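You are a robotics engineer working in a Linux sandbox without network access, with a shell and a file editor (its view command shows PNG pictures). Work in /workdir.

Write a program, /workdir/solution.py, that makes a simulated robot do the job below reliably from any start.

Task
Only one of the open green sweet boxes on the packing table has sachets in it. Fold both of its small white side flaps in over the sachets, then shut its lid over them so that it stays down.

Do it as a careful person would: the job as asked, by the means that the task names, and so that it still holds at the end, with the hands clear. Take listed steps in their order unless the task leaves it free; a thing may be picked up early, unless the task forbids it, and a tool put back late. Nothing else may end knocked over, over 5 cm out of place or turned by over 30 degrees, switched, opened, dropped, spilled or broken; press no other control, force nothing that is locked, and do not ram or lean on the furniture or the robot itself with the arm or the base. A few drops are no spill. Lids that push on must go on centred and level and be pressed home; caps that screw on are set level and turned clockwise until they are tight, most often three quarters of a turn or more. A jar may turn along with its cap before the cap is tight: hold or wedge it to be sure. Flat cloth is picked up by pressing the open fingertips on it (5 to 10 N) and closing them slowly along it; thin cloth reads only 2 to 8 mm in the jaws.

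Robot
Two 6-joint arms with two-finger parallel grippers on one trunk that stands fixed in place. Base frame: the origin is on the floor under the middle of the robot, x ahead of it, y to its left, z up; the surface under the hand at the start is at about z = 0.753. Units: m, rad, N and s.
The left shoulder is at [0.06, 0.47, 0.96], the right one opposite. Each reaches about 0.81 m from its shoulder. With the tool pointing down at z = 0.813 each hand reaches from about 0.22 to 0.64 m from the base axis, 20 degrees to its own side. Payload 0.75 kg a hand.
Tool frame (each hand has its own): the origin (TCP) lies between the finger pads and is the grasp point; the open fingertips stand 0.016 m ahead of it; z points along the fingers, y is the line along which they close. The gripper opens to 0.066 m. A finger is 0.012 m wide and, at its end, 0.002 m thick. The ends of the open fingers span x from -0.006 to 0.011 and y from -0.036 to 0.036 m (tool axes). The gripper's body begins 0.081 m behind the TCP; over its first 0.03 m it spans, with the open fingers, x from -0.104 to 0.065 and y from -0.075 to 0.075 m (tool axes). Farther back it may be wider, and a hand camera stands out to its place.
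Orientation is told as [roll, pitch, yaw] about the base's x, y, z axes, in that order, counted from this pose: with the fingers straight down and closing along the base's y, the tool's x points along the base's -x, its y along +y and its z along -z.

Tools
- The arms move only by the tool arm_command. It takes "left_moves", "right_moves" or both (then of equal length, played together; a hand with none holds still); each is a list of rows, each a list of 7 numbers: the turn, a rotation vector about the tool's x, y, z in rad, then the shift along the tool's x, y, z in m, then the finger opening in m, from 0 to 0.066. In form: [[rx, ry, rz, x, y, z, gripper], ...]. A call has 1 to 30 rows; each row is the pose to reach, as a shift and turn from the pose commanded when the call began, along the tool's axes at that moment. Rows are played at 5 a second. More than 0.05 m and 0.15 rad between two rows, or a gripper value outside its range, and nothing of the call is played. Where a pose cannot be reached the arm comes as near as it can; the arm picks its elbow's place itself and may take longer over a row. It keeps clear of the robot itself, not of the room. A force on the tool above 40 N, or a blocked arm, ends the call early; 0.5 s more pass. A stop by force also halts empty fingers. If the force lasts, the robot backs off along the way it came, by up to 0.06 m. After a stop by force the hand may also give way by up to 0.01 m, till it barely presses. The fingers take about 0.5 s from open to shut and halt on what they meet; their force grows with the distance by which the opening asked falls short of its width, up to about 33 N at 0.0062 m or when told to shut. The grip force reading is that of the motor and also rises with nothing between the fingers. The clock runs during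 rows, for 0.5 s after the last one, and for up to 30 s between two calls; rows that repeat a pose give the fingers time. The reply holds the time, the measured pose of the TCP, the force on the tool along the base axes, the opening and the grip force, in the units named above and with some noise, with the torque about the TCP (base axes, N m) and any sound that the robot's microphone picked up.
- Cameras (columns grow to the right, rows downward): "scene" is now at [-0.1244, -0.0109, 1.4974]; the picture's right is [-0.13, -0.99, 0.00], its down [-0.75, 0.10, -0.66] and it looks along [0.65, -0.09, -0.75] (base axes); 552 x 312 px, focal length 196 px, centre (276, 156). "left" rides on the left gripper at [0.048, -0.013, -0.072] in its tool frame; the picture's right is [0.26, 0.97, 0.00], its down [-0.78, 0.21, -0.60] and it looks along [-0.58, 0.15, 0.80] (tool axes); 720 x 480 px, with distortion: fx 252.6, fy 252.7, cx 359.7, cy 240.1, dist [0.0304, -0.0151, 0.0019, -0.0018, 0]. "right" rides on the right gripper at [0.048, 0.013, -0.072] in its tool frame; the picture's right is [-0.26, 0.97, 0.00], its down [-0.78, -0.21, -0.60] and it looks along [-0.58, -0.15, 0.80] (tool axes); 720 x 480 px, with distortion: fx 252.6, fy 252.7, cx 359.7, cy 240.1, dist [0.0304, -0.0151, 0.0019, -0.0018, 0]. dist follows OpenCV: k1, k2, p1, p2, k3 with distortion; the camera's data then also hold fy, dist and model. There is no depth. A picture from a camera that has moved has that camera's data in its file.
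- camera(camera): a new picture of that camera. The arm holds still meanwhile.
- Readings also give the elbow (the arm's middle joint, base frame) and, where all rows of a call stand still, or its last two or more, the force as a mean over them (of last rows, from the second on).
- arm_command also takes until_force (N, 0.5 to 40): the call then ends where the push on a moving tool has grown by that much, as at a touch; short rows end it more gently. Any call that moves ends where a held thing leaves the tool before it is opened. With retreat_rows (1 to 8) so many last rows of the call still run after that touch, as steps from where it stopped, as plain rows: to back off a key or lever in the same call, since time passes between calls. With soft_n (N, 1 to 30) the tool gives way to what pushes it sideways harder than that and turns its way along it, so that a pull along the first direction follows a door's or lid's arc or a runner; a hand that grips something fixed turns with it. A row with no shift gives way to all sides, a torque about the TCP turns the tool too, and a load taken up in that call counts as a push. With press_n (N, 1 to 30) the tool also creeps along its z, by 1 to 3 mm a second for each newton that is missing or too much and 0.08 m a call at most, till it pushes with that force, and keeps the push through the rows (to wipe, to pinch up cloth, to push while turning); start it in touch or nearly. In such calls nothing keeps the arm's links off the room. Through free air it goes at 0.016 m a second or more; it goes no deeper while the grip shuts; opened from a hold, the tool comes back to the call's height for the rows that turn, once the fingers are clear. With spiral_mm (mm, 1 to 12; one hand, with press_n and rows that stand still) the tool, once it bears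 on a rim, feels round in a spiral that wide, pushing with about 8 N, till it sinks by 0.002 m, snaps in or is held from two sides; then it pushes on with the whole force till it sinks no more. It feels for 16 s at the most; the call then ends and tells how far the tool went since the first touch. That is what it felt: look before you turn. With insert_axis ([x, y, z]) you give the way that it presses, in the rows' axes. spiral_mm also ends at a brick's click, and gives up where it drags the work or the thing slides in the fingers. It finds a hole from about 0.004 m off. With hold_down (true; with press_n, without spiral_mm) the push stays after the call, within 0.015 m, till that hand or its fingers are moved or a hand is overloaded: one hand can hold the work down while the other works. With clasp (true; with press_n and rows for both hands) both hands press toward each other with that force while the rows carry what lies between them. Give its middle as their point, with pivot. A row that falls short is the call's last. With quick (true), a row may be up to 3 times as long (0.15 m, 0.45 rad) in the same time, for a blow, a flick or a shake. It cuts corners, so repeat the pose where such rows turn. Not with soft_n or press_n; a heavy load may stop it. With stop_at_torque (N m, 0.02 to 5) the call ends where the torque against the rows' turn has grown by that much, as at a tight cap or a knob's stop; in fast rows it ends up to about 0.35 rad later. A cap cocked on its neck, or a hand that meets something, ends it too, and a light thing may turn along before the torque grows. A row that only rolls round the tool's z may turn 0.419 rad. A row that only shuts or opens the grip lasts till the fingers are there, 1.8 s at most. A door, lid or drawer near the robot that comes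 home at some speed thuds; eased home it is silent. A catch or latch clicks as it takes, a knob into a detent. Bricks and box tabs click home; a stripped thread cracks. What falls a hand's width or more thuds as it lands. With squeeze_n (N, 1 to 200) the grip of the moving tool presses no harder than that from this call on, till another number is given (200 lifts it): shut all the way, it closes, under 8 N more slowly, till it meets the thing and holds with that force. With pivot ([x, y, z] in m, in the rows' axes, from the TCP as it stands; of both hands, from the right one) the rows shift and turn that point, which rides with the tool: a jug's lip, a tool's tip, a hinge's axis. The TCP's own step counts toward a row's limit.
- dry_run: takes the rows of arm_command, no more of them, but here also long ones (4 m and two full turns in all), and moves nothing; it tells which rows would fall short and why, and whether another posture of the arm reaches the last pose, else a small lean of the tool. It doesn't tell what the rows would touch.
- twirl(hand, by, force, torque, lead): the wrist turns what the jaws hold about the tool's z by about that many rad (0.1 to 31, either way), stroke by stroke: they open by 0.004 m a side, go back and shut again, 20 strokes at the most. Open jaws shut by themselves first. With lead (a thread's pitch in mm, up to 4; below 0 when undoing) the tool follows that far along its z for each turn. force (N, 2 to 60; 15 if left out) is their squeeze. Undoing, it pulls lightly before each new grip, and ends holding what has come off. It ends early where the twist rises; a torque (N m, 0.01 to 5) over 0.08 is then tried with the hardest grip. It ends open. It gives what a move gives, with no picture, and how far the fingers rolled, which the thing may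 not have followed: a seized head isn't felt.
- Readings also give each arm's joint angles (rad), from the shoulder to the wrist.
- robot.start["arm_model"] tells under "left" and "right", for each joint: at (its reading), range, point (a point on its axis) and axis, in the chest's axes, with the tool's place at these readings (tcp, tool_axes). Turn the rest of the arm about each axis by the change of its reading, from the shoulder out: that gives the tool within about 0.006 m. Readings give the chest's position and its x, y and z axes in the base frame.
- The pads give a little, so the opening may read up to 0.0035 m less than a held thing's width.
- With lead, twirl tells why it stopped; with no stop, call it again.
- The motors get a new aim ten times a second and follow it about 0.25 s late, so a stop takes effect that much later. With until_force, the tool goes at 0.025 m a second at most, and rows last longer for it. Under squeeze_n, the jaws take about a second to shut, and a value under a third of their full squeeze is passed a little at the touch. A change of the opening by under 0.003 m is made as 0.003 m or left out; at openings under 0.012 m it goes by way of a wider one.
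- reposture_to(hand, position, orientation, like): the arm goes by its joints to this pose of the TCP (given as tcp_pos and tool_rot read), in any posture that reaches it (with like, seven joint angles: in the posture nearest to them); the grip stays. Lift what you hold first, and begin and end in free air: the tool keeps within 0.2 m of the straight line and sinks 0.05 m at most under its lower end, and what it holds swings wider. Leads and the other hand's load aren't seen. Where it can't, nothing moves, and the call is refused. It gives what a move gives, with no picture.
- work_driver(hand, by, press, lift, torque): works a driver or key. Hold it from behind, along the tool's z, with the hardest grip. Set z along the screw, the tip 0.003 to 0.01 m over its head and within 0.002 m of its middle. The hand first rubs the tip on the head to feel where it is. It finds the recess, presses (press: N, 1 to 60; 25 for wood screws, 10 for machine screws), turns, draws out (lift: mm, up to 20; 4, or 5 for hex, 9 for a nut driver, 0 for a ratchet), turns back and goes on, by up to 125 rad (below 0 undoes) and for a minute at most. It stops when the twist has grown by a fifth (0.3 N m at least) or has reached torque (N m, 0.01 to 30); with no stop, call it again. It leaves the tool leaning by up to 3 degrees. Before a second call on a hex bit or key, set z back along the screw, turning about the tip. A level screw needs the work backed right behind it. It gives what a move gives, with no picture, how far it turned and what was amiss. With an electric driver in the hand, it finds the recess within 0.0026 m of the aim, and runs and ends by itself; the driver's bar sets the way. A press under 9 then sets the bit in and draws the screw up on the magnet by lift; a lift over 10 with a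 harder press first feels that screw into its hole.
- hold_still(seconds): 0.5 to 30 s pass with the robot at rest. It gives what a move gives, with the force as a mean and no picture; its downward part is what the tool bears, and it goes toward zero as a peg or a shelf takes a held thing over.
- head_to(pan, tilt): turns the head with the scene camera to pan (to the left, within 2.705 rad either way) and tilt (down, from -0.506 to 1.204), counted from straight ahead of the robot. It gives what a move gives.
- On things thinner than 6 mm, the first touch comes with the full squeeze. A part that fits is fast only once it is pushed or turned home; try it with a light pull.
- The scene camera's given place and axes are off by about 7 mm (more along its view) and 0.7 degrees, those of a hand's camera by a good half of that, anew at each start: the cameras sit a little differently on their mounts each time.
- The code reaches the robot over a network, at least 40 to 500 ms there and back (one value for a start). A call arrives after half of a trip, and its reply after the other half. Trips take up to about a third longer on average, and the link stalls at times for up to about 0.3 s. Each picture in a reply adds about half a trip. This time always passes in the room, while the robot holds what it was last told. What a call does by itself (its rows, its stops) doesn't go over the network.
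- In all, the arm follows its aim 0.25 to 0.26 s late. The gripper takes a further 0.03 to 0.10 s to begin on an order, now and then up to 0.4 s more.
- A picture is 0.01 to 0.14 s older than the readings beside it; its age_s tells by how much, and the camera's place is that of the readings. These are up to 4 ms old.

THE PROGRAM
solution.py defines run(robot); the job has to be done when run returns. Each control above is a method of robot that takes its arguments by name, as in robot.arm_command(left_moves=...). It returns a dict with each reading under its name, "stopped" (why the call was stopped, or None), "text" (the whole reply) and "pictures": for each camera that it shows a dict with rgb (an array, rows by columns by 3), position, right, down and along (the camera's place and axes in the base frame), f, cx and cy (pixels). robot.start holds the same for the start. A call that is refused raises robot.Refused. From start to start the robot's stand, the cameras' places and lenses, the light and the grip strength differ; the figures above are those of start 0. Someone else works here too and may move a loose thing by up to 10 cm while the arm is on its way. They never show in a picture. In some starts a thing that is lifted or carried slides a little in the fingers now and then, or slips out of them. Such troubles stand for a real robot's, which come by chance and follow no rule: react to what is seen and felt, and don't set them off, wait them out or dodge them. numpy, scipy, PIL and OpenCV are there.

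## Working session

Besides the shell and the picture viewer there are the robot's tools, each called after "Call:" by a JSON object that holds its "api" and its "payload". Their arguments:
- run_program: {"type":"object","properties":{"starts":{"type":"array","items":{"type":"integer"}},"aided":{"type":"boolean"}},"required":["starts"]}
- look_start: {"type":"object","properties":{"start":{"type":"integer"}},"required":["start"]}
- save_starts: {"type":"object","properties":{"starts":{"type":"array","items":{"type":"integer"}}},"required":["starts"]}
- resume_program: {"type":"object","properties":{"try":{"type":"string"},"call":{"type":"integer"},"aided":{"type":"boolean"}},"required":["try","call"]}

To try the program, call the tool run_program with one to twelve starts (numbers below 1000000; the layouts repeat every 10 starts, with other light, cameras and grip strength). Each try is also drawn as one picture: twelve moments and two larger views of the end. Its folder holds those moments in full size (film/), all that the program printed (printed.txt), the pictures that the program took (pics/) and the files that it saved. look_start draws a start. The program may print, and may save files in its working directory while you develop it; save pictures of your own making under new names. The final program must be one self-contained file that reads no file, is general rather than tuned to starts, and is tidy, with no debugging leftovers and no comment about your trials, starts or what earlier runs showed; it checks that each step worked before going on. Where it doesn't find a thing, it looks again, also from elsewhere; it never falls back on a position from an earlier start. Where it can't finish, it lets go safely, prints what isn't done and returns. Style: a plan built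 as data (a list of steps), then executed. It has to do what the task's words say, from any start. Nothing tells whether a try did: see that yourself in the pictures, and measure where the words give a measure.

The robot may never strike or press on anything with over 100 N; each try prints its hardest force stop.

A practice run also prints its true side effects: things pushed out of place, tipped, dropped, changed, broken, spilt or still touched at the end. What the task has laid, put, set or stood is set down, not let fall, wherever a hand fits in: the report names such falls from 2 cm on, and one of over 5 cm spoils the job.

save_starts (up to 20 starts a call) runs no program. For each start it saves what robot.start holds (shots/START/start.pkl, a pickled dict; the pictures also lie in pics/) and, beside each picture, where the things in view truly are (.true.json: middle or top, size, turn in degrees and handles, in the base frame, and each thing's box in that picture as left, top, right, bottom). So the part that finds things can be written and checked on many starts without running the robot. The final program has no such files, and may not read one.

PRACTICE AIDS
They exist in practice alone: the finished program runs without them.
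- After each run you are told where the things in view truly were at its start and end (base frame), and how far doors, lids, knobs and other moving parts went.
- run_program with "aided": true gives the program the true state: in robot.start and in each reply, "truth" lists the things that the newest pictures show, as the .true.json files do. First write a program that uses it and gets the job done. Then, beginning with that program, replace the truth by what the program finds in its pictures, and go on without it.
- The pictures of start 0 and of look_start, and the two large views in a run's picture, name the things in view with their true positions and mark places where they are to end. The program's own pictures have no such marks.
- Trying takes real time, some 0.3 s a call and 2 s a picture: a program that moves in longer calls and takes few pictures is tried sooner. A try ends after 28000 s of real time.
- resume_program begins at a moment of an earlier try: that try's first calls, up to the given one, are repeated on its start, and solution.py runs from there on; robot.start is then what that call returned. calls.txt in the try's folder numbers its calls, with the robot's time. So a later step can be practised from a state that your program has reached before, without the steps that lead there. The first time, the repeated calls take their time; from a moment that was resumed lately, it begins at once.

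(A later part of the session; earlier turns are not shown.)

```bash
cd /workdir && cat dev/ctl.py dev/rig.py
```

```text
from contextlib import suppress
import numpy as np
import cv2
from scipy.spatial.transform import Rotation as Rot

HANDS = ("left", "right")
TOOL_DOWN = np.diag([-1.0, 1.0, -1.0])
JOINTS = [0, 1, 3, 4, 5, 6]
ELBOW, WRIST = 2, 4
ROW_TIME, TURN_RATE = 0.2, 0.45
OPEN, SQUEEZE = 0.066, 15


def unit(v):
    v = np.asarray(v, float)
    return v / np.linalg.norm(v)


def turn(rotvec):
    return cv2.Rodrigues(np.asarray(rotvec, float))[0]


def rotvec(R):
    return Rot.from_matrix(R).as_rotvec()


def pose(R=np.eye(3), p=(0, 0, 0)):
    T = np.eye(4)
    T[:3, :3], T[:3, 3] = R, p
    return T


def inv(T):
    return pose(T[:3, :3].T, -T[:3, :3].T @ T[:3, 3])


def apply(T, points):
    return np.asarray(points, float) @ T[:3, :3].T + T[:3, 3]


def axes(z, x):
    z = unit(z)
    x = unit(np.asarray(x, float) - z * np.dot(x, z))
    return np.column_stack([x, np.cross(z, x), z])


def blend(A, B, s):
    return pose(A[:3, :3] @ turn(s * rotvec(A[:3, :3].T @ B[:3, :3])), A[:3, 3] + s * (B[:3, 3] - A[:3, 3]))


def gap(A, B):
    return np.linalg.norm(A[:3, 3] - B[:3, 3]), np.linalg.norm(rotvec(A[:3, :3].T @ B[:3, :3]))


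class Arm:
    """Kinematics of one arm, and the lead that its joints need to overcome friction."""

    def __init__(self, name, start):
        self.name = name
        model = start["arm_model"][name]
        chest = pose(np.array(start["chest axes"]).T, start["chest position"])
        self.q0 = np.array(model["at"])[JOINTS]
        self.limits = np.array(model["range"])[JOINTS]
        self.points = apply(chest, np.array(model["point"])[JOINTS])
        self.axes = np.array([chest[:3, :3] @ unit(model["axis"][j]) for j in JOINTS])
        self.home = chest @ pose(Rot.from_matrix(np.array(model["tool_axes"]).T).as_matrix(), model["tcp"])
        self.lead = {1: np.array([3, -1, 2, 3, 4, 3]) * 1e-3, -1: np.array([-3, -35, -18, -3, -4, -3]) * 1e-3}
        self.read(start)
        self.q_aim, self.travel, self.grip = None, np.zeros(6), OPEN

    def forward(self, q):
        T, axes_, points = np.eye(4), [], []
        for axis, point, angle in zip(self.axes, self.points, q - self.q0):
            axes_.append(T[:3, :3] @ axis)
            points.append(apply(T, point))
            R = turn(axis * angle)
            T = T @ pose(R, point - R @ point)
        T = T @ self.home
        return T, np.hstack([np.cross(axes_, T[:3, 3] - np.array(points)), axes_]).T

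    def inverse(self, goal, q):
        for _ in range(30):
            T, J = self.forward(q)
            miss = np.r_[goal[:3, 3] - T[:3, 3], rotvec(goal[:3, :3] @ T[:3, :3].T)]
            if np.abs(miss).max() < 1e-5:
                break
            step = np.linalg.solve(J.T @ J + 1e-5 * np.eye(6), J.T @ miss)
            q = np.clip(q + step / max(1, np.abs(step).max() / 0.3), self.limits[:, 0], self.limits[:, 1])
        return q

    def read(self, reply):
        R = Rot.from_euler("xyz", reply[self.name + "_tool_rot"]).as_matrix() @ TOOL_DOWN
        self.tcp = pose(R, reply[self.name + "_tcp_pos"])
        self.width = reply[self.name + "_grip_width"]
        self.joint_readings = [float(angle) for angle in reply[self.name + "_joint angles"]]
        self.q = self.inverse(self.tcp, np.array(self.joint_readings)[JOINTS])

    def postures(self, goals):
        """Joint angles at each of the goals, or None if the way through them leaves the arm's reach."""
        start, q, postures = self.tcp, self.q, []
        for goal in goals:
            for share in (0.25, 0.5, 0.75, 1):
                between = blend(start, goal, share)
                q = self.inverse(between, q)
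                length, angle = gap(self.forward(q)[0], between)
                if length > 0.003 or angle > 0.03:
                    return None
            start = goal
            postures.append(q)
        return np.array(postures)

    def joint_rows(self, goals, speed):
        """Joint aims along straight lines through the goals, each ahead of its pose by the joints' friction."""
        start, q, lead = self.tcp, self.q, self.q_aim - self.q
        rows, self.travel = [], np.zeros(6)
        for goal in goals:
            length, angle = gap(start, goal)
            count = max(1, int(np.ceil(max(length / speed, angle / TURN_RATE) / ROW_TIME)))
            for i in range(1, count + 1):
                step = self.inverse(blend(start, goal, i / count), q) - q
                self.travel = np.where(self.travel * step > 0, self.travel + step, step)
                needed = np.where(self.travel > 3e-4, self.lead[1], np.where(self.travel < -3e-4, self.lead[-1], lead))
                if (i == 1 or speed > 0.1) and np.abs(needed - lead).max() > 0.012:
                    rows.append(q + 0.85 * needed + 0.15 * lead)
                q, lead = q + step, needed
                rows.append(q + lead)
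            start = goal
        return rows

    def learn_friction(self):
        for joint, travel in enumerate(self.travel):
            if abs(travel) > 0.01:
                lead = self.lead[int(np.sign(travel))]
                miss = self.q_aim[joint] - self.q[joint] - lead[joint]
                lead[joint] += (0.6 if joint <= ELBOW else 0.3) * np.clip(miss, -0.01, 0.01)

    def command(self, rows):
        """Joint aims as rows for arm_command."""
        origin = inv(self.forward(self.q_aim)[0])
        steps = [origin @ self.forward(q)[0] for q in rows]
        return [np.r_[rotvec(T[:3, :3]), T[:3, 3], self.grip].tolist() for T in steps]


TIP_MIDDLE, TIP_CORNER = np.array([4.7, 0, 16]), np.array([-0.4, 0, 16])
NEAR, FAR = 4, 22


class Trouble(Exception):
    """Something kept a step from going as planned."""


class Hand(Arm):
    """An arm with its camera, and where that camera last saw the carton."""

    def __init__(self, name, start):
        super().__init__(name, start)
        self.side = 1 if name == "left" else -1
        view = View(start["pictures"][name])
        self.mount = self.nominal_mount = inv(self.tcp) @ view.pose
        self.finger_views = []
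        self.calibrate(view)
        self.place, self.error, self.lean = None, np.zeros(6), None

    def calibrate(self, view):
        if self.width > OPEN - 0.001 and len(self.finger_views) < 3:
            self.finger_views.append(view)
            self.mount = calibrate_mount(self.finger_views, self.nominal_mount, self.width)[0]

    def at(self, point, R=None, touch=TIP_MIDDLE):
        """The reading at which the tool has axes R and its point touch lies at point, in the carton's frame."""
        R = self.lean if R is None else R
        return displaced(upright(self.place) @ pose(R, (np.asarray(point) - R @ touch) * MM), -self.error)

    def beside(self, point):
        """As at, with v counted toward this hand's own side."""
        return self.at(np.multiply(point, [1, self.side, 1]))

    def where(self, touch=TIP_MIDDLE):
        return apply(inv(upright(self.place)) @ displaced(self.tcp, self.error), touch * MM) / MM


class Rig:
    """The robot's two hands, and what is known of the carton."""

    def __init__(self, robot):
        self.robot = robot
        self.left, self.right = self.hands = [Hand(name, robot.start) for name in HANDS]
        self.place, self.angles, self.located = None, np.array(OPEN_CARTON), False

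    def call(self, control, **arguments):
        try:
            reply = getattr(self.robot, control)(**arguments)
        except self.robot.Refused as refusal:
            raise Trouble(f"{control} was refused: {refusal}") from refusal
        if "left_tcp_pos" in reply:
            for hand in self.hands:
                hand.read(reply)
        return reply

    def anchor(self, hand):
        """Commands the pose that the hand already has, so that later rows count from a known command."""
        hand.q_aim = hand.q + (hand.lead[1] + hand.lead[-1]) / 2
        aim = hand.forward(hand.q_aim)[0]
        with suppress(Trouble):
            self.call("reposture_to", hand=hand.name, position=aim[:3, 3].tolist(), like=hand.joint_readings,
                      orientation=Rot.from_matrix(aim[:3, :3] @ TOOL_DOWN).as_euler("xyz").tolist())

    def play(self, rows, grip):
        count = max(map(len, rows.values()))
        for hand in rows:
            if grip not in (None, hand.grip):
                hand.grip, count = grip, max(count, 5)
        for first in range(0, count, 30):
            part = {hand: (way + way[-1:] * count)[first:min(first + 30, count)] for hand, way in rows.items()}
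            moves = {hand.name + "_moves": hand.command(way) for hand, way in part.items()}
            reply = self.call("arm_command", squeeze_n=SQUEEZE, **moves)
            stopped = reply["stopped"] or ("out of reach" in reply["text"] and "out of reach")
            for hand, way in part.items():
                hand.q_aim = None if stopped else way[-1]
            if stopped:
                raise Trouble(f"a move was stopped: {stopped}")

    def move(self, ways, speed=0.12, grip=None, touching=False):
        """Moves each hand through its list of poses, and checks that it got there."""
        for hand, goals in ways.items():
            if hand.postures(goals) is None:
                raise Trouble(f"the {hand.name} hand can't reach there")
            if hand.q_aim is None:
                self.anchor(hand)
        self.play({hand: hand.joint_rows(goals, speed) for hand, goals in ways.items()}, grip)
        for hand, goals in ways.items():
            miss = gap(hand.tcp, goals[-1])[0]
            if miss > 0.02:
                raise Trouble(f"the {hand.name} hand fell short")
            if miss < 0.01 and not touching:
                hand.learn_friction()

    def set_grip(self, hand, width):
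        if hand.q_aim is None:
            self.anchor(hand)
        self.play({hand: [hand.q_aim]}, width)

    def view(self, camera):
        return View(self.call("camera", camera=camera)["pictures"][camera])

    def sight(self, hand, unsure=(), drifts=(NEAR, FAR)):
        """Measures the carton from this hand's camera; hinges in unsure may stand at any angle."""
        view = self.view(hand.name)
        hand.calibrate(view)
        other = self.right if hand is self.left else self.left
        view.hide(inv(hand.mount), finger_parts(hand.width), 3)
        view.hide(inv(displaced(hand.tcp, hand.error) @ hand.mount) @ displaced(other.tcp, other.error),
                  finger_parts(other.width) + list(GRIPPER_PARTS), 4)
        for drift in drifts:
            seen = fit_carton(view, hand, self.place, self.angles, unsure, drift)
            if seen.edges > 0.64:
                self.place = hand.place = seen.place
                self.angles, hand.error = seen.angles, seen.error
                return seen
        raise Trouble(f"the {hand.name} camera doesn't show the box where it was")
```

```bash
cd /workdir && cat dev/vis.py
```

```text
from scipy.optimize import least_squares
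from collections import namedtuple

MM = 1e-3
TABLE_HEIGHT = 0.753
# The carton in its own frame, in mm: u runs to the lid's hinge, v to the left, w up from the rim's middle.
HALF_DEPTH, HALF_WIDTH, HEIGHT = 53.8, 72.4, 64.8
HINGE = np.array([54.0, 0.0, 1.8])
LID, TAB, FLAP = 105.6, 19.8, 26.7
FRONT, BACK, LEFT, RIGHT, FLOOR, TOP, TUCK, LEFT_FLAP, RIGHT_FLAP, SACHETS = range(10)
LID_HINGE, TAB_HINGE, LEFT_HINGE, RIGHT_HINGE = range(4)
OPEN_CARTON = (88.0, 52.0, 60.0, 60.0)
HINGE_RANGES = (np.arange(0, 116, 3), np.arange(-4, 71, 8), np.arange(0, 151, 10), np.arange(0, 151, 10))
TABLE, BROWN, GREEN, WHITE, VIVID = range(5)
# Tints against the table top, as log(G/R) and log(B/G).
TINTS = np.array([[0, 0], [-0.05, -0.04], [0.08, -0.045], [-0.015, 0.01], [0.4, -0.15]])
# Outline of a finger in the tool frame, in mm, with y counted outward from the jaw's face.
FINGER_OUTLINE = np.array([[-16.9, 4.05, -34], [-0.4, 0, 16], [9.85, 0, 16], [15.9, 12.9, -14]])
FINGER_PARTS = (
    np.array([[-0.4, 0, 16], [9.9, 0, 16], [-17, 3, -35], [-17, 23, -35], [20.5, 3, -35], [20.5, 23, -35]]),
    np.array([[x, y, z] for x, z in ((-17, -35), (20, -35), (26, -43), (27.5, -50), (26, -58), (-24, -58)) for y in (3, 28)]),
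)
GRIPPER_PARTS = tuple(np.array([[x, y, z] for x in xs for y in (-half, half) for z in zs]) * MM for xs, half, zs in (
    ((-25, 25), 75, (-110, -65)), ((-104, 65), 22, (-125, -70)), ((-35, 35), 35, (-230, -100))))


def lid_point(angle, radius, v=0.0, out=0.0):
    """Point of the carton frame, in mm, at that distance from the hinge of a lid that is open by angle degrees."""
    c, s = np.cos(np.radians(angle)), np.sin(np.radians(angle))
    return HINGE + [out * s - radius * c, v, radius * s + out * c]


def oblong(a0, a1, b0, b1):
    return np.array([[a0, b0], [a1, b0], [a1, b1], [a0, b1]], float)


TAB_OUTLINE = np.array([[-69.5, 0], [69.5, 0], [68.5, 13], [60.5, TAB], [-60.5, TAB], [-68.5, 13]])
FLAP_OUTLINE = np.array([[-44.8, 0], [50.7, 0], [46.6, FLAP], [-39.6, FLAP]])
# Each face has a panel, an outer colour and an anticlockwise outline on that panel; all are brown inside.
FACES = (
    (FRONT, GREEN, oblong(-HALF_WIDTH, HALF_WIDTH, -HEIGHT, 1.2)),
    (BACK, GREEN, oblong(-HALF_WIDTH, HALF_WIDTH, -HEIGHT, HINGE[2])),
    (LEFT, GREEN, oblong(-HALF_DEPTH, HALF_DEPTH, -HEIGHT, -12.3)),
    (LEFT, VIVID, oblong(-HALF_DEPTH, HALF_DEPTH, -12.3, 0)),
    (RIGHT, GREEN, oblong(-HALF_DEPTH, HALF_DEPTH, -HEIGHT, -12.3)),
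    (RIGHT, VIVID, oblong(-HALF_DEPTH, HALF_DEPTH, -12.3, 0)),
    (FLOOR, GREEN, oblong(-HALF_DEPTH, HALF_DEPTH, -HALF_WIDTH, HALF_WIDTH)),
    (TOP, VIVID, oblong(-71.6, 71.6, 0, 19.5)),
    (TOP, GREEN, oblong(-71.6, 71.6, 19.5, LID)),
    (TUCK, WHITE, TAB_OUTLINE),
    (LEFT_FLAP, WHITE, FLAP_OUTLINE[::-1] * [-1, 1]),
    (RIGHT_FLAP, WHITE, FLAP_OUTLINE),
    (SACHETS, VIVID, oblong(-22, 22, -36, 36)),
)


def panel_frames(angles):
    """Each panel's two axes (m per mm) and origin (m), for the angles of lid, tab, left and right flap in degrees."""
    lid, tab, left, right = np.radians(angles)
    return MM * np.array([
        [[0, -1, 0], [0.012, 0, 1], [-53, 0, 0]],
        [[0, 1, 0], [0, 0, 1], [HALF_DEPTH, 0, 0]],
        [[-1, 0, 0], [0, 0, 1], [0, HALF_WIDTH, 0]],
        [[1, 0, 0], [0, 0, 1], [0, -HALF_WIDTH, 0]],
        [[1, 0, 0], [0, -1, 0], [0, 0, -HEIGHT]],
        [[0, 1, 0], [-np.cos(lid), 0, np.sin(lid)], HINGE],
        [[0, 1, 0], [-np.sin(lid + tab), 0, -np.cos(lid + tab)], lid_point(angles[0], LID)],
        [[-1, 0, 0], [0, -np.cos(left), np.sin(left)], [0, HALF_WIDTH, 0]],
        [[1, 0, 0], [0, np.cos(right), np.sin(right)], [0, -HALF_WIDTH, 0]],
        [[1, 0, 0], [0, 1, 0], [2, 0, -41]],
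    ])


def lifted(flat):
    return np.concatenate([flat, np.ones(flat.shape[:-1] + (1,))], -1)


def within(outline, flat):
    sides = np.roll(outline, -1, 0) - outline
    inward = sides[:, ::-1] * [-1, 1]
    return (flat @ inward.T >= (outline * inward).sum(1)).all(1)


def cast(frames, eye, targets):
    """For the rays from eye to targets: the colour met first, its face, and the share of the way at which it is met."""
    rays = targets - eye
    colour, face, share = np.full(len(rays), TABLE), np.full(len(rays), -1), np.full(len(rays), np.inf)
    normals = np.cross(frames[:, 0], frames[:, 1])
    for number, (panel, outer, outline) in enumerate(FACES):
        origin, slope = frames[panel, 2], rays @ normals[panel]
        t = (origin - eye) @ normals[panel] / np.where(slope == 0, 1e-15, slope)
        flat = (eye - origin + t[:, None] * rays) @ frames[panel, :2].T / MM ** 2
        met = within(outline, flat) & (t > 0) & (t < share)
        colour[met], face[met], share[met] = np.where(slope[met] < 0, outer, BROWN), number, t[met]
    return colour, face, share


def sample(image, uv):
    flat = uv.reshape(len(uv), -1, 2).astype(np.float32)
    values = cv2.remap(image, flat, None, cv2.INTER_LINEAR, borderMode=cv2.BORDER_CONSTANT)
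    return values.reshape(uv.shape[:-1] + image.shape[2:])


class View:
    """One picture with its lens and the place where the readings put its camera."""

    def __init__(self, picture):
        self.rgb = np.asarray(picture["rgb"], np.float32)
        self.focal = np.array([picture["f"], picture.get("fy", picture["f"])])
        self.centre = np.array([picture["cx"], picture["cy"]])
        self.dist = np.asarray(picture.get("dist", np.zeros(5)))
        R = np.column_stack([picture["right"], picture["down"], picture["along"]])
        self.pose = pose(Rot.from_matrix(R).as_matrix(), picture["position"])
        red, green, blue = np.moveaxis(np.log(cv2.GaussianBlur(self.rgb, (0, 0), 0.7) + 12), 2, 0)
        self.grey = cv2.GaussianBlur(self.rgb.mean(2), (0, 0), 0.6)
        self.tint = np.dstack([green - red, blue - green])
        self.free = np.zeros(self.grey.shape, np.float32)
        self.free[2:-2, 2:-2] = 1

    def project(self, points):
        """Pixels of points that are given in the camera's frame."""
        xy = np.clip(points[..., :2] / np.maximum(points[..., 2:], 1e-3), -30, 30)
        x, y = xy[..., 0], xy[..., 1]
        k1, k2, p1, p2 = self.dist[:4]
        r2 = x * x + y * y
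        near = np.minimum(r2, 3.2)
        skew = np.stack([2 * p1 * x * y + p2 * (r2 + 2 * x * x), p1 * (r2 + 2 * y * y) + 2 * p2 * x * y], -1)
        return (xy * (1 + k1 * near + k2 * near ** 2)[..., None] + skew) * self.focal + self.centre

    def hide(self, tool, parts, margin):
        """Masks the convex parts of a tool whose pose is given in the camera's frame."""
        mask = np.zeros(self.grey.shape, np.uint8)
        for part in parts:
            corners = apply(tool, part)
            corners = corners[corners[:, 2] > 0.004]
            if len(corners) > 2:
                cv2.fillConvexPoly(mask, cv2.convexHull(np.round(self.project(corners)).astype(np.int32)), 1)
        self.free *= 1 - cv2.dilate(mask, np.ones((2 * margin + 1,) * 2, np.uint8))

    def classify(self, table_points):
        """Scores each pixel for each of the carton's colours, with the tint of the table as neutral."""
        uv = self.project(table_points)
        usable = (sample(self.free, uv) > 0.99) & (sample(self.grey, uv) > 60)
        tints = sample(self.tint, uv)[usable] if usable.sum() > 20 else self.tint[self.grey > np.median(self.grey)][::50]
        neutral = np.median(tints, 0)
        for _ in range(5):
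            weight = np.exp(-((tints - neutral) ** 2).sum(1) / (2 * 0.02 ** 2)) + 1e-9
            neutral = weight @ tints / weight.sum()
        tint = cv2.GaussianBlur(self.tint, (0, 0), 0.8) - neutral
        spreads = (0.016, 0.024, 0.035, 0.018)
        like = [np.exp(-((tint - mean) ** 2).sum(2) / (2 * s * s)) for mean, s in zip(TINTS, spreads)]
        vivid = np.clip(np.linalg.norm(tint, axis=2) / 0.06 - 1.5, 0, 1)
        like[GREEN] = np.maximum(like[GREEN], vivid * np.where(tint[..., 0] > 0, 0.6, 0.3))
        like = np.dstack(like + [vivid]) + 0.08
        trust = self.free * np.clip(self.grey / 40 - 0.6, 0, 1)
        self.scores = (np.log(like / like.mean(2, keepdims=True)) * trust[..., None]).astype(np.float32)


def finger_parts(width):
    return [part * MM * [1, side, 1] + [0, side * width / 2, 0] for part in FINGER_PARTS for side in (1, -1)]


def calibrate_mount(views, nominal, width):
    """Finds the hand camera's true place in the tool frame from the outline of the open fingers."""
    points, ahead = [], []
    for side in (-1, 1):
        outline = FINGER_OUTLINE * MM * [1, side, 1] + [0, side * width / 2, 0]
        for a, b, count, skip in zip(outline, outline[1:], (20, 6, 14), (0.05, 0.25, 0.08)):
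            along = a + np.linspace(skip, 1 - skip, count)[:, None] * (b - a)
            points.append(along)
            ahead.append(along + side * 1e-4 * unit(b - a))
    points, ahead = np.vstack(points), np.vstack(ahead)
    lens, grey = views[0], np.mean([view.grey for view in views], 0)

    def mount(x):
        return pose(turn(np.radians(x[3:])) @ nominal[:3, :3], nominal[:3, 3] + x[:3] * MM)

    def pixels(x, where=points):
        return lens.project(apply(inv(mount(x)), where))

    tangent = pixels(np.zeros(6), ahead) - pixels(np.zeros(6))
    normal = tangent[:, ::-1] * [1, -1] / np.linalg.norm(tangent, axis=1)[:, None]
    black = np.median(sample(grey, pixels(np.zeros(6)) - 15 * normal))
    shade = np.clip(grey, black + 8, black + 35)

    def contrast(x):
        across = sample(shade, pixels(x)[:, None] + np.array([-10, -5, 5, 10])[:, None] * normal[:, None])
        return (across @ [-1, -1, 1, 1]).sum()

    x = max((np.array([a, b, c, 0, 0, 0.0]) for a in range(-12, 13) for b in range(-10, 11) for c in (-7, 0, 7)), key=contrast)
    for reach in (12, 7, 4):
        spots = pixels(x)[:, None] + np.arange(-reach, reach + 0.1, 0.25)[:, None] * normal[:, None]
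        inside, before, after = (sample(grey, spots + k * normal[:, None]) for k in (-3, -0.7, 0.7))
        step = (after - before) * (inside < black + 25) / (inside + 20)
        found, seen = spots[np.arange(len(spots)), step.argmax(1)], step.max(1) > 0.1
        fit = least_squares(lambda x: np.r_[((pixels(x) - found) * normal).sum(1) * seen / 0.5, x[:3] / 4, x[3:] / 0.5], x, loss="soft_l1")
        x = fit.x
    return mount(x), np.mean(seen & (np.abs(fit.fun[:-6]) < 2))


def surface_points(angles, eye, spacing=14):
    """Points spread over what eye sees of the carton and of the table at its foot, with colours, weights and panels."""
    frames, rows = panel_frames(angles), []
    for panel, _, outline in FACES:
        low, size = outline.min(0), np.ptp(outline, axis=0)
        counts = np.maximum(2, np.round(size / spacing).astype(int))
        flat = low + size * (np.indices(counts).reshape(2, -1).T + 0.5) / counts
        for point in lifted(flat[within(outline, flat)]) @ frames[panel]:
            rows.append(np.r_[point, np.prod(size / counts), panel])
    for s in np.linspace(-1, 1, 10):
        for u, v in ((-1, s), (s, -1), (s, 1)):
            rows.append(np.r_[u * (HALF_DEPTH + 9) * MM, v * (HALF_WIDTH + 9) * MM, -HEIGHT * MM, 200, -1])
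    rows = np.array(rows)
    points, panel = rows[:, :3], rows[:, 4].astype(int)
    facing = np.abs((np.cross(frames[:, 0], frames[:, 1])[panel] * (points - eye)).sum(1))
    weight = rows[:, 3] * facing / np.linalg.norm(points - eye, axis=1)
    colour, _, share = cast(frames, eye, points)
    seen = share > 0.995
    return points[seen], colour[seen], weight[seen] / weight[seen].sum(), panel[seen]


def colour_match(view, poses, surface):
    """How well the colours fit for each of the carton poses, which are given in the camera's frame."""
    points, colour, weight, _ = surface
    uv = view.project(np.einsum("nij,pj->npi", poses[:, :3, :3], points) + poses[:, None, :3, 3])
    col, row = np.moveaxis(np.clip(np.round(uv).astype(int), 0, np.array(view.grey.shape[::-1]) - 1), 2, 0)
    return view.scores[row, col, colour] @ weight


class EdgeScan:
    """Looks across the carton's visible edges, piece by piece, for the steps in colour that belong there."""

    def __init__(self, view, carton, angles, reach):
        frames, eye = panel_frames(angles), inv(carton)[:3, 3]
        pieces = []
        for number, (panel, _, outline) in enumerate(FACES[:-1]):
            ends = view.project(apply(carton, lifted(outline) @ frames[panel]))
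            for side in range(len(outline)):
                run = outline[side] - outline[side - 1]
                count = int(min(np.linalg.norm(ends[side] - ends[side - 1]) / 9, 14)) * (np.linalg.norm(run) > 14.5)
                for i in range(count):
                    pieces.append((number, panel, outline[side - 1] + run * (0.04 + 0.92 * (i + 0.5) / count), run * 0.92 / count))
        face, panel, flat, span = (np.array(column) for column in zip(*pieces))
        middle = np.einsum("pi,pij->pj", lifted(flat), frames[panel])
        along = np.einsum("pi,pij->pj", span, frames[panel, :2])
        depth = np.linalg.norm(middle - eye, axis=1)
        aside = np.cross(along, middle - eye)
        aside *= (2 * depth / view.focal[0] / np.linalg.norm(aside, axis=1))[:, None]
        (colour_a, face_a, _), (colour_b, face_b, _) = (cast(frames, eye, middle + k * aside) for k in (-1, 1))
        line = view.project(apply(carton, middle[:, None] + np.linspace(-0.43, 0.43, 7)[:, None] * along[:, None]))
        normal = (line[:, -1] - line[:, 0])[:, ::-1] * [1, -1]
        normal *= np.sign(((view.project(apply(carton, middle + aside)) - line[:, 3]) * normal).sum(1))[:, None]
        normal /= np.linalg.norm(normal, axis=1)[:, None] + 1e-9
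        keep = (cast(frames, eye, middle)[2] > 1 - 0.003 / depth) & ((face_a == face) != (face_b == face))
        keep &= ((colour_a != BROWN) | (colour_b != BROWN)) & (sample(view.free, line).min(1) > 0.99)
        self.panel, self.flat = panel[keep], lifted(flat[keep])
        self.view, self.uv, self.normal = view, line[keep, 3], normal[keep]
        self.offsets = np.arange(-reach, reach + 0.1, 0.25)
        self.peaks = np.zeros((keep.sum(), len(self.offsets)))
        if not keep.any():
            return
        wide = np.arange(-reach - 3, reach + 3.1, 0.25)
        spots = line[keep][:, None] + wide[None, :, None, None] * self.normal[:, None, None]
        grey, tint = sample(view.grey, spots), sample(view.tint, spots).mean(2)
        expected = TINTS[colour_b[keep]] - TINTS[colour_a[keep]]
        size = np.linalg.norm(expected, axis=1)
        tint = (tint * (expected / np.maximum(size, 0.04)[:, None])[:, None]).sum(2)

        def step(profile, k):
            return profile[:, 12 + k:len(wide) - 12 + k] - profile[:, 12 - k:len(wide) - 12 - k]

        level = grey.mean((1, 2))[:, None] + 20
        sharp = np.abs(np.median(step(grey, 3), 2)) / level + 2 * np.maximum(step(tint, 4), 0) * np.minimum(level / 120, 1)
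        agrees = 0.65 + 0.35 * np.tanh(step(tint, 10) / 0.025)
        top = (sharp >= np.roll(sharp, 1, 1)) & (sharp > np.roll(sharp, -1, 1))
        top[:, [0, -1]] = False
        top &= sample(view.free, spots).min(2)[:, 12:-12] > 0.99
        self.peaks = top * agrees * sharp ** 2 / (sharp ** 2 + 0.05 ** 2)

    def shifts(self, carton, angles):
        middle = np.einsum("pi,pij->pj", self.flat, panel_frames(angles)[self.panel])
        return ((self.view.project(apply(carton, middle)) - self.uv) * self.normal).sum(1)

    def nearest(self, shifts, spread):
        """For each piece, the best step near the given shift and its strength."""
        pull = self.peaks * np.exp(-(self.offsets - shifts[:, None]) ** 2 / (2 * spread ** 2))
        return self.offsets[pull.argmax(1)], pull.max(1)


def fit_edges(view, model, x, spread):
    """Adjusts x, whose expected size is spread, till model(x) = (carton in the camera, angles) lies on the edges."""
    x = np.array(x, float)
    for width in (6, 4, 2.5, 1.5, 1.0):
        scan = EdgeScan(view, *model(x), np.ceil(2.5 * width + 1))
        J = np.column_stack([scan.shifts(*model(x + 0.01 * step)) for step in np.eye(len(x))]) / 0.01
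        for _ in range(4):
            now = scan.shifts(*model(x))
            found, support = scan.nearest(now, width)
            weighted = J.T * support / (0.6 * width) ** 2
            x += np.linalg.solve(weighted @ J + np.diag(spread ** -2.0), weighted @ (found - now) - x / spread ** 2)
    return x, support.sum() / max(len(support), 60)


def best_angle(view, carton, angles, hinge, tolerance):
    """The angle of one hinge, out of its whole range, that explains the colours and edges best."""
    eye = inv(carton)[:3, 3]
    middle = np.array([0, 0, 0.03])
    across = axes(middle - eye, [0.3, 0.1, 1])[:, :2]
    targets = middle + (np.indices((61, 61)).reshape(2, -1).T - 30) * 0.0045 @ across.T
    uv = view.project(apply(carton, targets))
    scores = np.column_stack([sample(np.ascontiguousarray(layer), uv) for layer in np.moveaxis(view.scores, 2, 0)])
    scores[:, TABLE] = np.log(0.5 * np.exp(scores[:, TABLE]) + 0.5)

    def evidence(angle):
        trial = np.where(np.arange(4) == hinge, angle, angles)
        scan = EdgeScan(view, carton, trial, 2 * tolerance)
        edges = (scan.nearest(np.zeros(len(scan.uv)), tolerance)[1] - 0.55).sum()
        colours = scores[np.arange(len(scores)), cast(panel_frames(trial), eye, targets)[0]].sum()
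        return edges + 0.15 * colours + 2 * (angle == angles[hinge])

    return max(np.r_[angles[hinge], HINGE_RANGES[hinge]], key=evidence)


def upright(place):
    """Pose of a carton that stands at place = (x, y, z of the rim, yaw)."""
    return pose(turn([0, 0, place[3]]), place[:3])


def climb(score, x, spread, rounds=(1, 0.5, 0.25), count=300):
    """Random search for the x with the best score; score takes many x at once."""
    rng = np.random.default_rng(0)
    for scale in rounds:
        tries = np.vstack([x, x + scale * spread * rng.normal(size=(count, len(x)))])
        scores = score(tries)
        x = tries[scores.argmax()]
    return x, scores.max()


def sachet_score(view, carton, angles):
    points, colour, _, panel = surface_points(angles, inv(carton)[:3, 3], 8)
    inside = panel == SACHETS
    return colour_match(view, carton[None], (points, colour, inside / max(inside.sum(), 8), panel))[0]


def search_table(view, angles):
    """Places where the head camera sees a carton with these angles, each with its score, best first."""
    camera, rim = inv(view.pose), TABLE_HEIGHT + HEIGHT * MM
    view.classify(apply(camera, [[x, y, TABLE_HEIGHT] for x in np.linspace(0.25, 0.7, 30) for y in np.linspace(-0.5, 0.5, 50)]))
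    shifts = np.c_[(np.indices((16, 16)).reshape(2, -1).T - 7.5) * 0.0125, np.zeros((256, 2))]
    found = []
    for x in (0.3, 0.5, 0.7):
        for y in (-0.4, -0.2, 0, 0.2, 0.4):
            best = []
            for yaw in np.radians(np.arange(-75, 76, 15)):
                cell = np.array([x, y, rim, yaw])
                poses = np.repeat([camera @ upright(cell)], len(shifts), 0)
                surface = surface_points(angles, inv(poses[0])[:3, 3])
                poses[:, :3, 3] += shifts[:, :3] @ camera[:3, :3].T
                scores = colour_match(view, poses, surface)
                best.append((scores.max(), cell + shifts[scores.argmax()]))
            found.append(max(best, key=lambda item: item[0]))
    places = []
    for _, place in sorted(found, key=lambda item: -item[0])[:5]:
        surface = surface_points(angles, inv(camera @ upright(place))[:3, 3], 8)
        place, score = climb(lambda tries: colour_match(view, np.array([camera @ upright(p) for p in tries]), surface),
                             place, np.array([0.008, 0.008, 0, 0.1]), count=150)
        places.append((score, place))
    return sorted(places, key=lambda item: -item[0])


PLACE_UNITS = np.array([MM, MM, MM, np.pi / 180])
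Sighting = namedtuple("Sighting", "place error angles edges colours sachets")


def displaced(tool, error):
    """The true pose of a tool that is off its reading by a shift in mm and a turn in degrees."""
    return pose(turn(np.radians(error[3:])) @ tool[:3, :3], tool[:3, 3] + error[:3] * MM)


def fit_carton(view, hand, place, angles, unsure, drift):
    """Fits the carton's place and angles, and the error of the hand's reading, to a view from that hand."""
    angles = np.array(angles, float)
    spread = np.array([drift, drift, drift / 3, drift / 3, 4, 4, 4, 2, 2, 2, 2, 3, 3, 3])

    def model(x):
        camera = displaced(hand.tcp, hand.error + x[4:10]) @ hand.mount
        return inv(camera) @ upright(place + x[:4] * PLACE_UNITS), angles + x[10:]

    def cost(x):
        return 0.002 * ((x / spread) ** 2).sum(-1)

    def match(tries):
        return colour_match(view, np.array([model(x)[0] for x in tries]), surface) - cost(tries)

    x, rigid = np.zeros(14), np.arange(14) < 10
    table = [[u, v, -HEIGHT * MM] for u in np.linspace(-0.15, 0.12, 25) for v in np.linspace(-0.25, 0.25, 30)]
    view.classify(apply(model(x)[0], table))
    for tolerance in (4, 2):
        for hinge in unsure if drift <= tolerance or tolerance == 2 else ():
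            angles[hinge] = best_angle(view, model(x)[0], angles, hinge, tolerance)
        starts = [x]
        for scales in ((1, 0.6), (0.4, 0.25, 0.15)):
            surface = surface_points(angles, inv(model(starts[-1])[0])[:3, 3], 10)
            start, colours = climb(match, starts[-1], spread * rigid, scales)
            starts.append(start)
        starts += list(starts[-1] + 0.7 * rigid * np.random.default_rng(tolerance).normal(size=(2, 14)))
        x, edges = max((fit_edges(view, model, start, spread) for start in starts), key=lambda fit: fit[1] - cost(fit[0]))
        carton, angles = model(x)
        x = x * rigid
    return Sighting(place + x[:4] * PLACE_UNITS, hand.error + x[4:10], angles, edges, colours, sachet_score(view, carton, angles))
```

```bash
cd /workdir && cat dev/spy.py dev/inj.py dev/sm.py
```

```text
ARM_MODEL= {'left': {'at': [0.90268, 0.27716, 0.0, 1.3069, -0.00017, 1.57359, 0.90076], 'range': [[-3.05433, 3.05433], [-1.81514, 1.22173], [0.0, 0.0], [0.03491, 3.10669], [-3.05433, 3.05433], [-1.8326, 2.19911], [-3.05433, 3.05433]], 'point': [[0.06, 0.47, -0.0481], [0.06, 0.47, 0.0], [0.06, 0.47, 0.0], [0.1463, 0.3606, 0.2723], [0.2702, 0.2036, 0.2696], [0.3322, 0.1252, 0.2683], [0.3312, 0.1265, 0.1635]], 'axis': [[0.0, 0.0, -1.0], [0.7849, 0.6196, 0.0], [0.0, 0.0, 0.0], [0.7849, 0.6196, 0.0], [-0.6195, 0.7849, 0.0133], [0.7849, 0.6196, 0.0002], [0.0099, -0.0127, 0.9999]], 'slides': [False, False, False, False, False, False, False], 'tcp': [0.3303, 0.1277, 0.0685], 'tool_axes': [[-1.0, 0.001, 0.0091], [0.0011, 0.9999, 0.0127], [-0.0091, 0.0127, -0.9999]]}, 'right': {'at': [0.87616, 0.14678, 0.0, 1.22435, 0.0, 1.78338, 0.87389], 'range': [[-3.05433, 3.05433], [-1.81514, 1.22173], [0.0, 0.0], [0.03491, 3.10669], [-3.05433, 3.05433], [-1.8326,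 2.19911], [-3.05433, 3.05433]], 'point': [[0.06, -0.47, -0.048], [0.06, -0.47, 0.0], [0.06, -0.47, 0.0], [0.1258, -0.391, 0.2881], [0.2513, -0.2404, 0.3278], [0.314, -0.1652, 0.3476], [0.3132, -0.1662, 0.2429]], 'axis': [[0.0, 0.0, 1.0], [-0.7682, 0.6402, 0.0], [0.0, 0.0, 0.0], [-0.7682, 0.6402, 0.0], [0.6274, 0.753, 0.1984], [-0.7682, 0.6402, 0.0], [-0.0082, -0.0098, -0.9999]], 'slides': [False, False, False, False, False, False, False], 'tcp': [0.3125, -0.1671, 0.1479], 'tool_axes': [[-1.0, -0.0014, 0.0074], [-0.0015, 1.0, -0.0098], [-0.0074, -0.0098, -0.9999]]}}
import builtins,pickle
np.set_printoptions(precision=1,suppress=True,linewidth=200)
def log(*a):
    with open('log.txt','a') as f: builtins.print(*a,file=f)
def true_state(t,last=None):
    P={o['name'][16:]:o for o in t if o['name'].startswith('left packed box ')}
    if last: P={**last,**P}
    l=P['lid'];ax=np.array(l['axis']);ax[2]=0;v=unit(ax);u=np.array([v[1],-v[0],0])
    c=[np.array(l['pivot'])-0.0541*u-[0,0,0.0013]]
    for k,s in(('left dust flap',1),('right dust flap',-1)):
        if k in P:
            cc=np.array(P[k]['pivot'])-s*.0723*v
            if np.linalg.norm(cc-c[0])<.002:c.append(cc)
    g=lambda k,d:P[k]['now'] if k in P else d
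    return pose(np.column_stack([u,v,[0,0,1]]),np.mean(c,0)),np.array([l['now'],g('tuck flap',62)-10,g('left dust flap',0),g('right dust flap',0)]),P
def draw(view,scan,sup,carton,ang,k=1,im=None):
    im=cv2.resize(view.rgb[:,:,::-1].astype(np.uint8),None,fx=k,fy=k,interpolation=cv2.INTER_CUBIC)
    c,_=cv2.findContours(cv2.resize(view.free,None,fx=k,fy=k).astype(np.uint8),cv2.RETR_LIST,cv2.CHAIN_APPROX_NONE);cv2.drawContours(im,c,-1,(120,60,0),1)
    uv=scan.uv+scan.shifts(carton,ang)[:,None]*scan.normal
    for p,s in zip(uv,sup): cv2.circle(im,tuple(np.round(((p+.5)*k-.5)*8).astype(int)),12,(0,255,0) if s>.4 else (0,255,255) if s>.2 else (0,0,255),-1,cv2.LINE_AA,3)
    return im

class Spy:
    def __init__(s,robot):
        s.r=robot;s.start=robot.start;s.Refused=robot.Refused;s.last=None;s.rd=robot.start;s.n=0;s.B=None
        s.start.setdefault('arm_model',ARM_MODEL)
        pickle.dump(s.start,open('start.pkl','wb'))
    def __getattr__(s,k):
        def f(**kw):
            r=getattr(s.r,k)(**kw)
            if 'left_tcp_pos' in r: s.rd=r
            h=[l for l in r['text'].split('\n') if 'heard' in l or 'short' in l]
            if h or r['stopped']: log('    ',k,h,r['stopped'])
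            if r.get('pictures'):
                pickle.dump(('',r,s.rd),open('rec_%03d.pkl'%s.n,'wb'));s.n+=1
                try: s.B,s.ang,s.last=true_state(r['truth'],s.last)
                except Exception: pass
            return r
        return f
    def place(s): return np.r_[s.B[:3,3],np.arctan2(s.B[1,0],s.B[0,0])]

_fit=fit_carton;_run=run;_move=Rig.move
def fit_carton(view,hand,place,angles,unsure,drift):
    pickle.dump((np.packbits(view.free>0),hand.name,hand.tcp,hand.mount,hand.error,place,angles,unsure,drift),open('fit_%03d_%d.pkl'%(SPY.n-1,drift),'wb'))
    f=_fit(view,hand,place,angles,unsure,drift);s=SPY
    C=inv(displaced(hand.tcp,f.error)@hand.mount)@upright(f.place);sc=EdgeScan(view,C,f.angles,4)
    cv2.imwrite('o%03d.jpg'%(s.n-1),draw(view,sc,sc.nearest(sc.shifts(C,f.angles),1)[1],C,f.angles))
    log('rec%2d'%(s.n-1),hand.name[0],'d%d e%.2f c%.2f'%(drift,f.edges,f.colours),f.angles,*(('true',s.ang,s.place()/PLACE_UNITS,'dp',(f.place-s.place())/PLACE_UNITS) if s.B is not None else (f.place/PLACE_UNITS,)))
    return f
def move(rig,ways,*a,**k):
    import sys
    try: _move(rig,ways,*a,**k)
    finally:
        fr=sys._getframe(1)
        log('   mv',fr.f_code.co_name,'t%.0f'%SPY.rd['clock'],*sum([[h.name[0],'err',upright(h.place)[:3,:3].T@(h.tcp-g[-1])[:3,3]*1e3,'A',h.where(TIP_CORNER),'q5 %.2f'%h.q[4]] for h,g in ways.items() if h.place is not None],[]))
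Rig.move=move
def print(*a): log(*a)
def run(robot):
    global SPY
    SPY=Spy(robot);_run(SPY)
STARTS={0: [-0.1244, -0.0109, 1.4974], 1: [-0.1354, -0.0029, 1.4834], 2: [-0.1238, -0.0391, 1.5125], 3: [-0.1236, -0.0201, 1.5012], 4: [-0.1193, 0.0187, 1.506], 5: [-0.1349, -0.0333, 1.4921], 6: [-0.1229, 0.0332, 1.5092], 7: [-0.1328, -0.0359, 1.4961], 8: [-0.1203, 0.0245, 1.5087], 9: [-0.1189, 0.0154, 1.5074], 10: [-0.1266, -0.0148, 1.4951], 11: [-0.1189, -0.0236, 1.5108], 12: [-0.1315, 0.0132, 1.4887], 13: [-0.1296, -0.0002, 1.4897], 14: [-0.1206, 0.0097, 1.503], 15: [-0.1211, -0.0193, 1.5048], 16: [-0.1333, -0.0202, 1.4886], 17: [-0.1268, 0.0078, 1.4936], 18: [-0.1345, 0.0148, 1.4858], 19: [-0.1384, -0.0208, 1.4835]}
def which():
    p=np.array(SPY.start['pictures']['scene']['position'])
    return min(STARTS,key=lambda n:np.linalg.norm(p-STARTS[n]))
def shift(rig,d):
    d=np.array(d)*PLACE_UNITS;log('INJECT shift',d/PLACE_UNITS)
    rig.place=rig.place+d
    for h in rig.hands:
        if h.place is not None: h.place=h.place+d
FIRED=set()
def once(key,*starts):
    if which() in starts and key not in FIRED:
        FIRED.add(key);log('INJECT',key);return True
_survey=survey;_sight=Rig.sight;_perform=perform;_on_tab=on_tab
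def survey(rig):
    f=_survey(rig)
    log('survey',None if f is None else ((f[0]-SPY.place())/PLACE_UNITS if SPY.B is not None else f[0],f[1]))
    if once('survey off',0): return f[0]+np.array([-60,70,0,15])*PLACE_UNITS,f[1]
    if once('survey none',1): return None
    return f
def sight(rig,hand,*a,**k):
    import sys
    fn=sys._getframe(1).f_code.co_name
    if fn=='follow' and once('blind in pinch',3): raise Trouble('injected')
    if rig.angles[0]<2 and once('blind at end',3,1): raise Trouble('injected')
    r=_sight(rig,hand,*a,**k)
    if fn=='pinch_tab' and hand.where()[1]<95:
        d={10:2,12:3,13:4,14:5,7:7,15:-3}.get(which())
        if d and once('pinch off',which()): shift(rig,[d*np.cos(rig.place[3]),d*np.sin(rig.place[3]),0,0])
    return r
Rig.sight=sight
def perform(rig,step):
    if step.action is fold_flaps and once('flap shift',2): shift(rig,[-50,45,0,-12])
    if step.action is lower_lid and once('lid shift',2): shift(rig,[25,30,0,8])
    if step.action is tuck_tab and once('no tuck',6): return False
    return _perform(rig,step)
import sys,re,numpy as np
# compact log: sm.py RUNDIR [from-word]
def nums(s): return [float(x) for x in re.findall(r'-?\d+\.?\d*',s)]
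for d in sys.argv[2:]:
    print('==',d);on=sys.argv[1]=='all';p0=None
    for l in open(d+'/log.txt'):
        l=l.rstrip()
        br=[nums(b) for b in re.findall(r'\[([^\]]*)\]',l)]
        if l.startswith('rec') and len(br)>3 and p0 is None: p0=np.array(br[2])
        if sys.argv[1] in l: on=True
        if not on: continue
        f=lambda a,p='%.0f':','.join((p%x).replace('-0','0') if (p%x)=='-0' else p%x for x in a)
        if l.startswith('rec'):
            h=l.split('[')[0].split();h=' '.join(h[:-1])
            print(h,f(br[0][:1],'%.1f'),f(br[0][1:]),*(('T',f(br[1][:1],'%.1f'),f(br[1][1:]),'mv',f(np.array(br[2])-p0),'dp',f(br[3])) if len(br)>3 else (f(br[1]),)))
        elif l.startswith('   mv'):
            w=l.split();print('  ',w[1][:4],w[2],*[w2+' e'+f(br[2*i])+' A'+f(br[2*i+1]) for i,w2 in enumerate(re.findall(r' ([lr]) err',l))])
        else: print(l[:160])
```

```bash
cd /workdir && cat dev/e12.py dev/mkx.py; cat runs/021_start13/log.txt | cut -c1-220; ls runs | tail -20; cat dev/rm.py dev/mont.py
```

```text
class H(Arm): pass
def run(robot):
    global SPY
    r=robot.hold_still(seconds=0.5);r['arm_model']=ARM_MODEL
    SPY=Spy(robot);rig=Rig.__new__(Rig);rig.robot=SPY;rig.left,rig.right=rig.hands=[H(n,r) for n in HANDS]
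    h=rig.left;h.place=None;h.grip=0
    d=h.inverse(pose(p=(0,0,-.005))@h.tcp,h.q)-h.q
    h.q_aim=h.q+np.where(d>0,h.lead[1],h.lead[-1]);t0=h.tcp.copy();B=[]
    def look(n):
        SPY.camera(camera='right');SPY.camera(camera='left')
        if not B:B.append(SPY.B)
        R=B[0][:3,:3].T
        log(n,'w%.1f'%(h.width*1e3),'hand',R@(h.tcp-t0)[:3,3]*1e3,'ang',SPY.ang[:2],'hinge',R@(SPY.B-B[0])[:3,3]*1e3,'yaw%.1f'%np.degrees(SPY.place()[3]),'axz',SPY.last['lid']['axis'][2])
    look('held')
    EXPERIMENT
import sys
s=open('/workdir/dev/e12.py').read().replace('EXPERIMENT',sys.stdin.read().strip())
open('/workdir/solution.py','w').write(''.join(open(f'/workdir/dev/{n}.py').read() for n in('ctl','vis','rig','job','spy'))+s)
held w0.3 hand [0. 0. 0.] ang [ 7.1 -5.5] hinge [0. 0. 0.] yaw-10.4 axz 0.0
open w12.2 hand [ 0.  -0.1  0.1] ang [ 7.1 -4.9] hinge [ 2.  -0.8  0. ] yaw-11.5 axz 0.0
   mv run t88 r err [ 0.4 -0.1 -1.2] A [ 62.3 -20.3  35.8] q5 0.62
   mv run t91 r err [1.9 1.3 8.3] A [58.1  1.3  3.9] q5 0.55
press w12.2 hand [ 0.   0.  -0.1] ang [ 7.  -4.9] hinge [ 1.5 -0.5  0. ] yaw-11.0 axz 0.0
[-1.2, -3.7, 12.2]
     arm_command ['heard: thud, thud'] None
out w12.2 hand [-3.3 37.9  8.7] ang [-0.  0.] hinge [0.8 0.4 0. ] yaw-11.0 axz 0.0
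   mv run t97 r err [-1.6 -1.  -8.9] A [ 60.3 -21.4  28. ] q5 0.61
up w12.2 hand [-3.3 38.2  8.7] ang [-0.  0.] hinge [-0.4 -4.3  0. ] yaw-11.5 axz 0.0
016_start19
016_start20
016_start21
017_start0
017_start1
017_start2
017_start3
017_start4
017_start5
017_start6
017_start7
018_start10
018_start12
018_start13
018_start14
018_start15
018_start7
019_start13
020_start13
021_start13
import sys,cv2,numpy as np,glob,pickle
# rm.py run cols k x0 y0 x1 y1 recs...
d=glob.glob(f'/workdir/runs/{sys.argv[1]}*')[0];cols=int(sys.argv[2]);k=float(sys.argv[3]);x0,y0,x1,y1=map(int,sys.argv[4:8]);ims=[]
for n in sys.argv[8:]:
    r=pickle.load(open(d+'/rec_%03d.pkl'%int(n),'rb'))[1];im=np.asarray(list(r['pictures'].values())[0]['rgb'],np.uint8)[y0:y1,x0:x1,::-1]
    im=cv2.resize(im,(int((x1-x0)*k),int((y1-y0)*k)),interpolation=cv2.INTER_CUBIC if k>1 else cv2.INTER_AREA);cv2.putText(im,n,(4,im.shape[0]-6),0,0.5,(0,255,255),1);ims.append(im)
while len(ims)%cols: ims.append(ims[0]*0)
cv2.imwrite('/workdir/v.png',np.vstack([np.hstack(ims[i:i+cols]) for i in range(0,len(ims),cols)]))
import sys,cv2,numpy as np,glob,os
# usage: mont.py rundir cols scale names...
d=sys.argv[1];cols=int(sys.argv[2]);sc=float(sys.argv[3])
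d=glob.glob(f'/workdir/runs/{d}*')[0]
fs=[]
for n in sys.argv[4:]: fs+=sorted(glob.glob(f'{d}/pics/{n}*.png'))
ims=[]
for f in fs:
    im=cv2.imread(f)
    if 'scene' in f: im=im[96:226,178:373]
    im=cv2.resize(im,(int(720*sc),int(480*sc)),interpolation=cv2.INTER_CUBIC if im.shape[1]<720*sc else cv2.INTER_AREA)
    cv2.putText(im,os.path.basename(f)[:-4],(4,im.shape[0]-6),0,0.5,(0,255,255),1);ims.append(im)
while len(ims)%cols: ims.append(ims[0]*0)
cv2.imwrite('/workdir/v.png',np.vstack([np.hstack(ims[i:i+cols]) for i in range(0,len(ims),cols)]))
```

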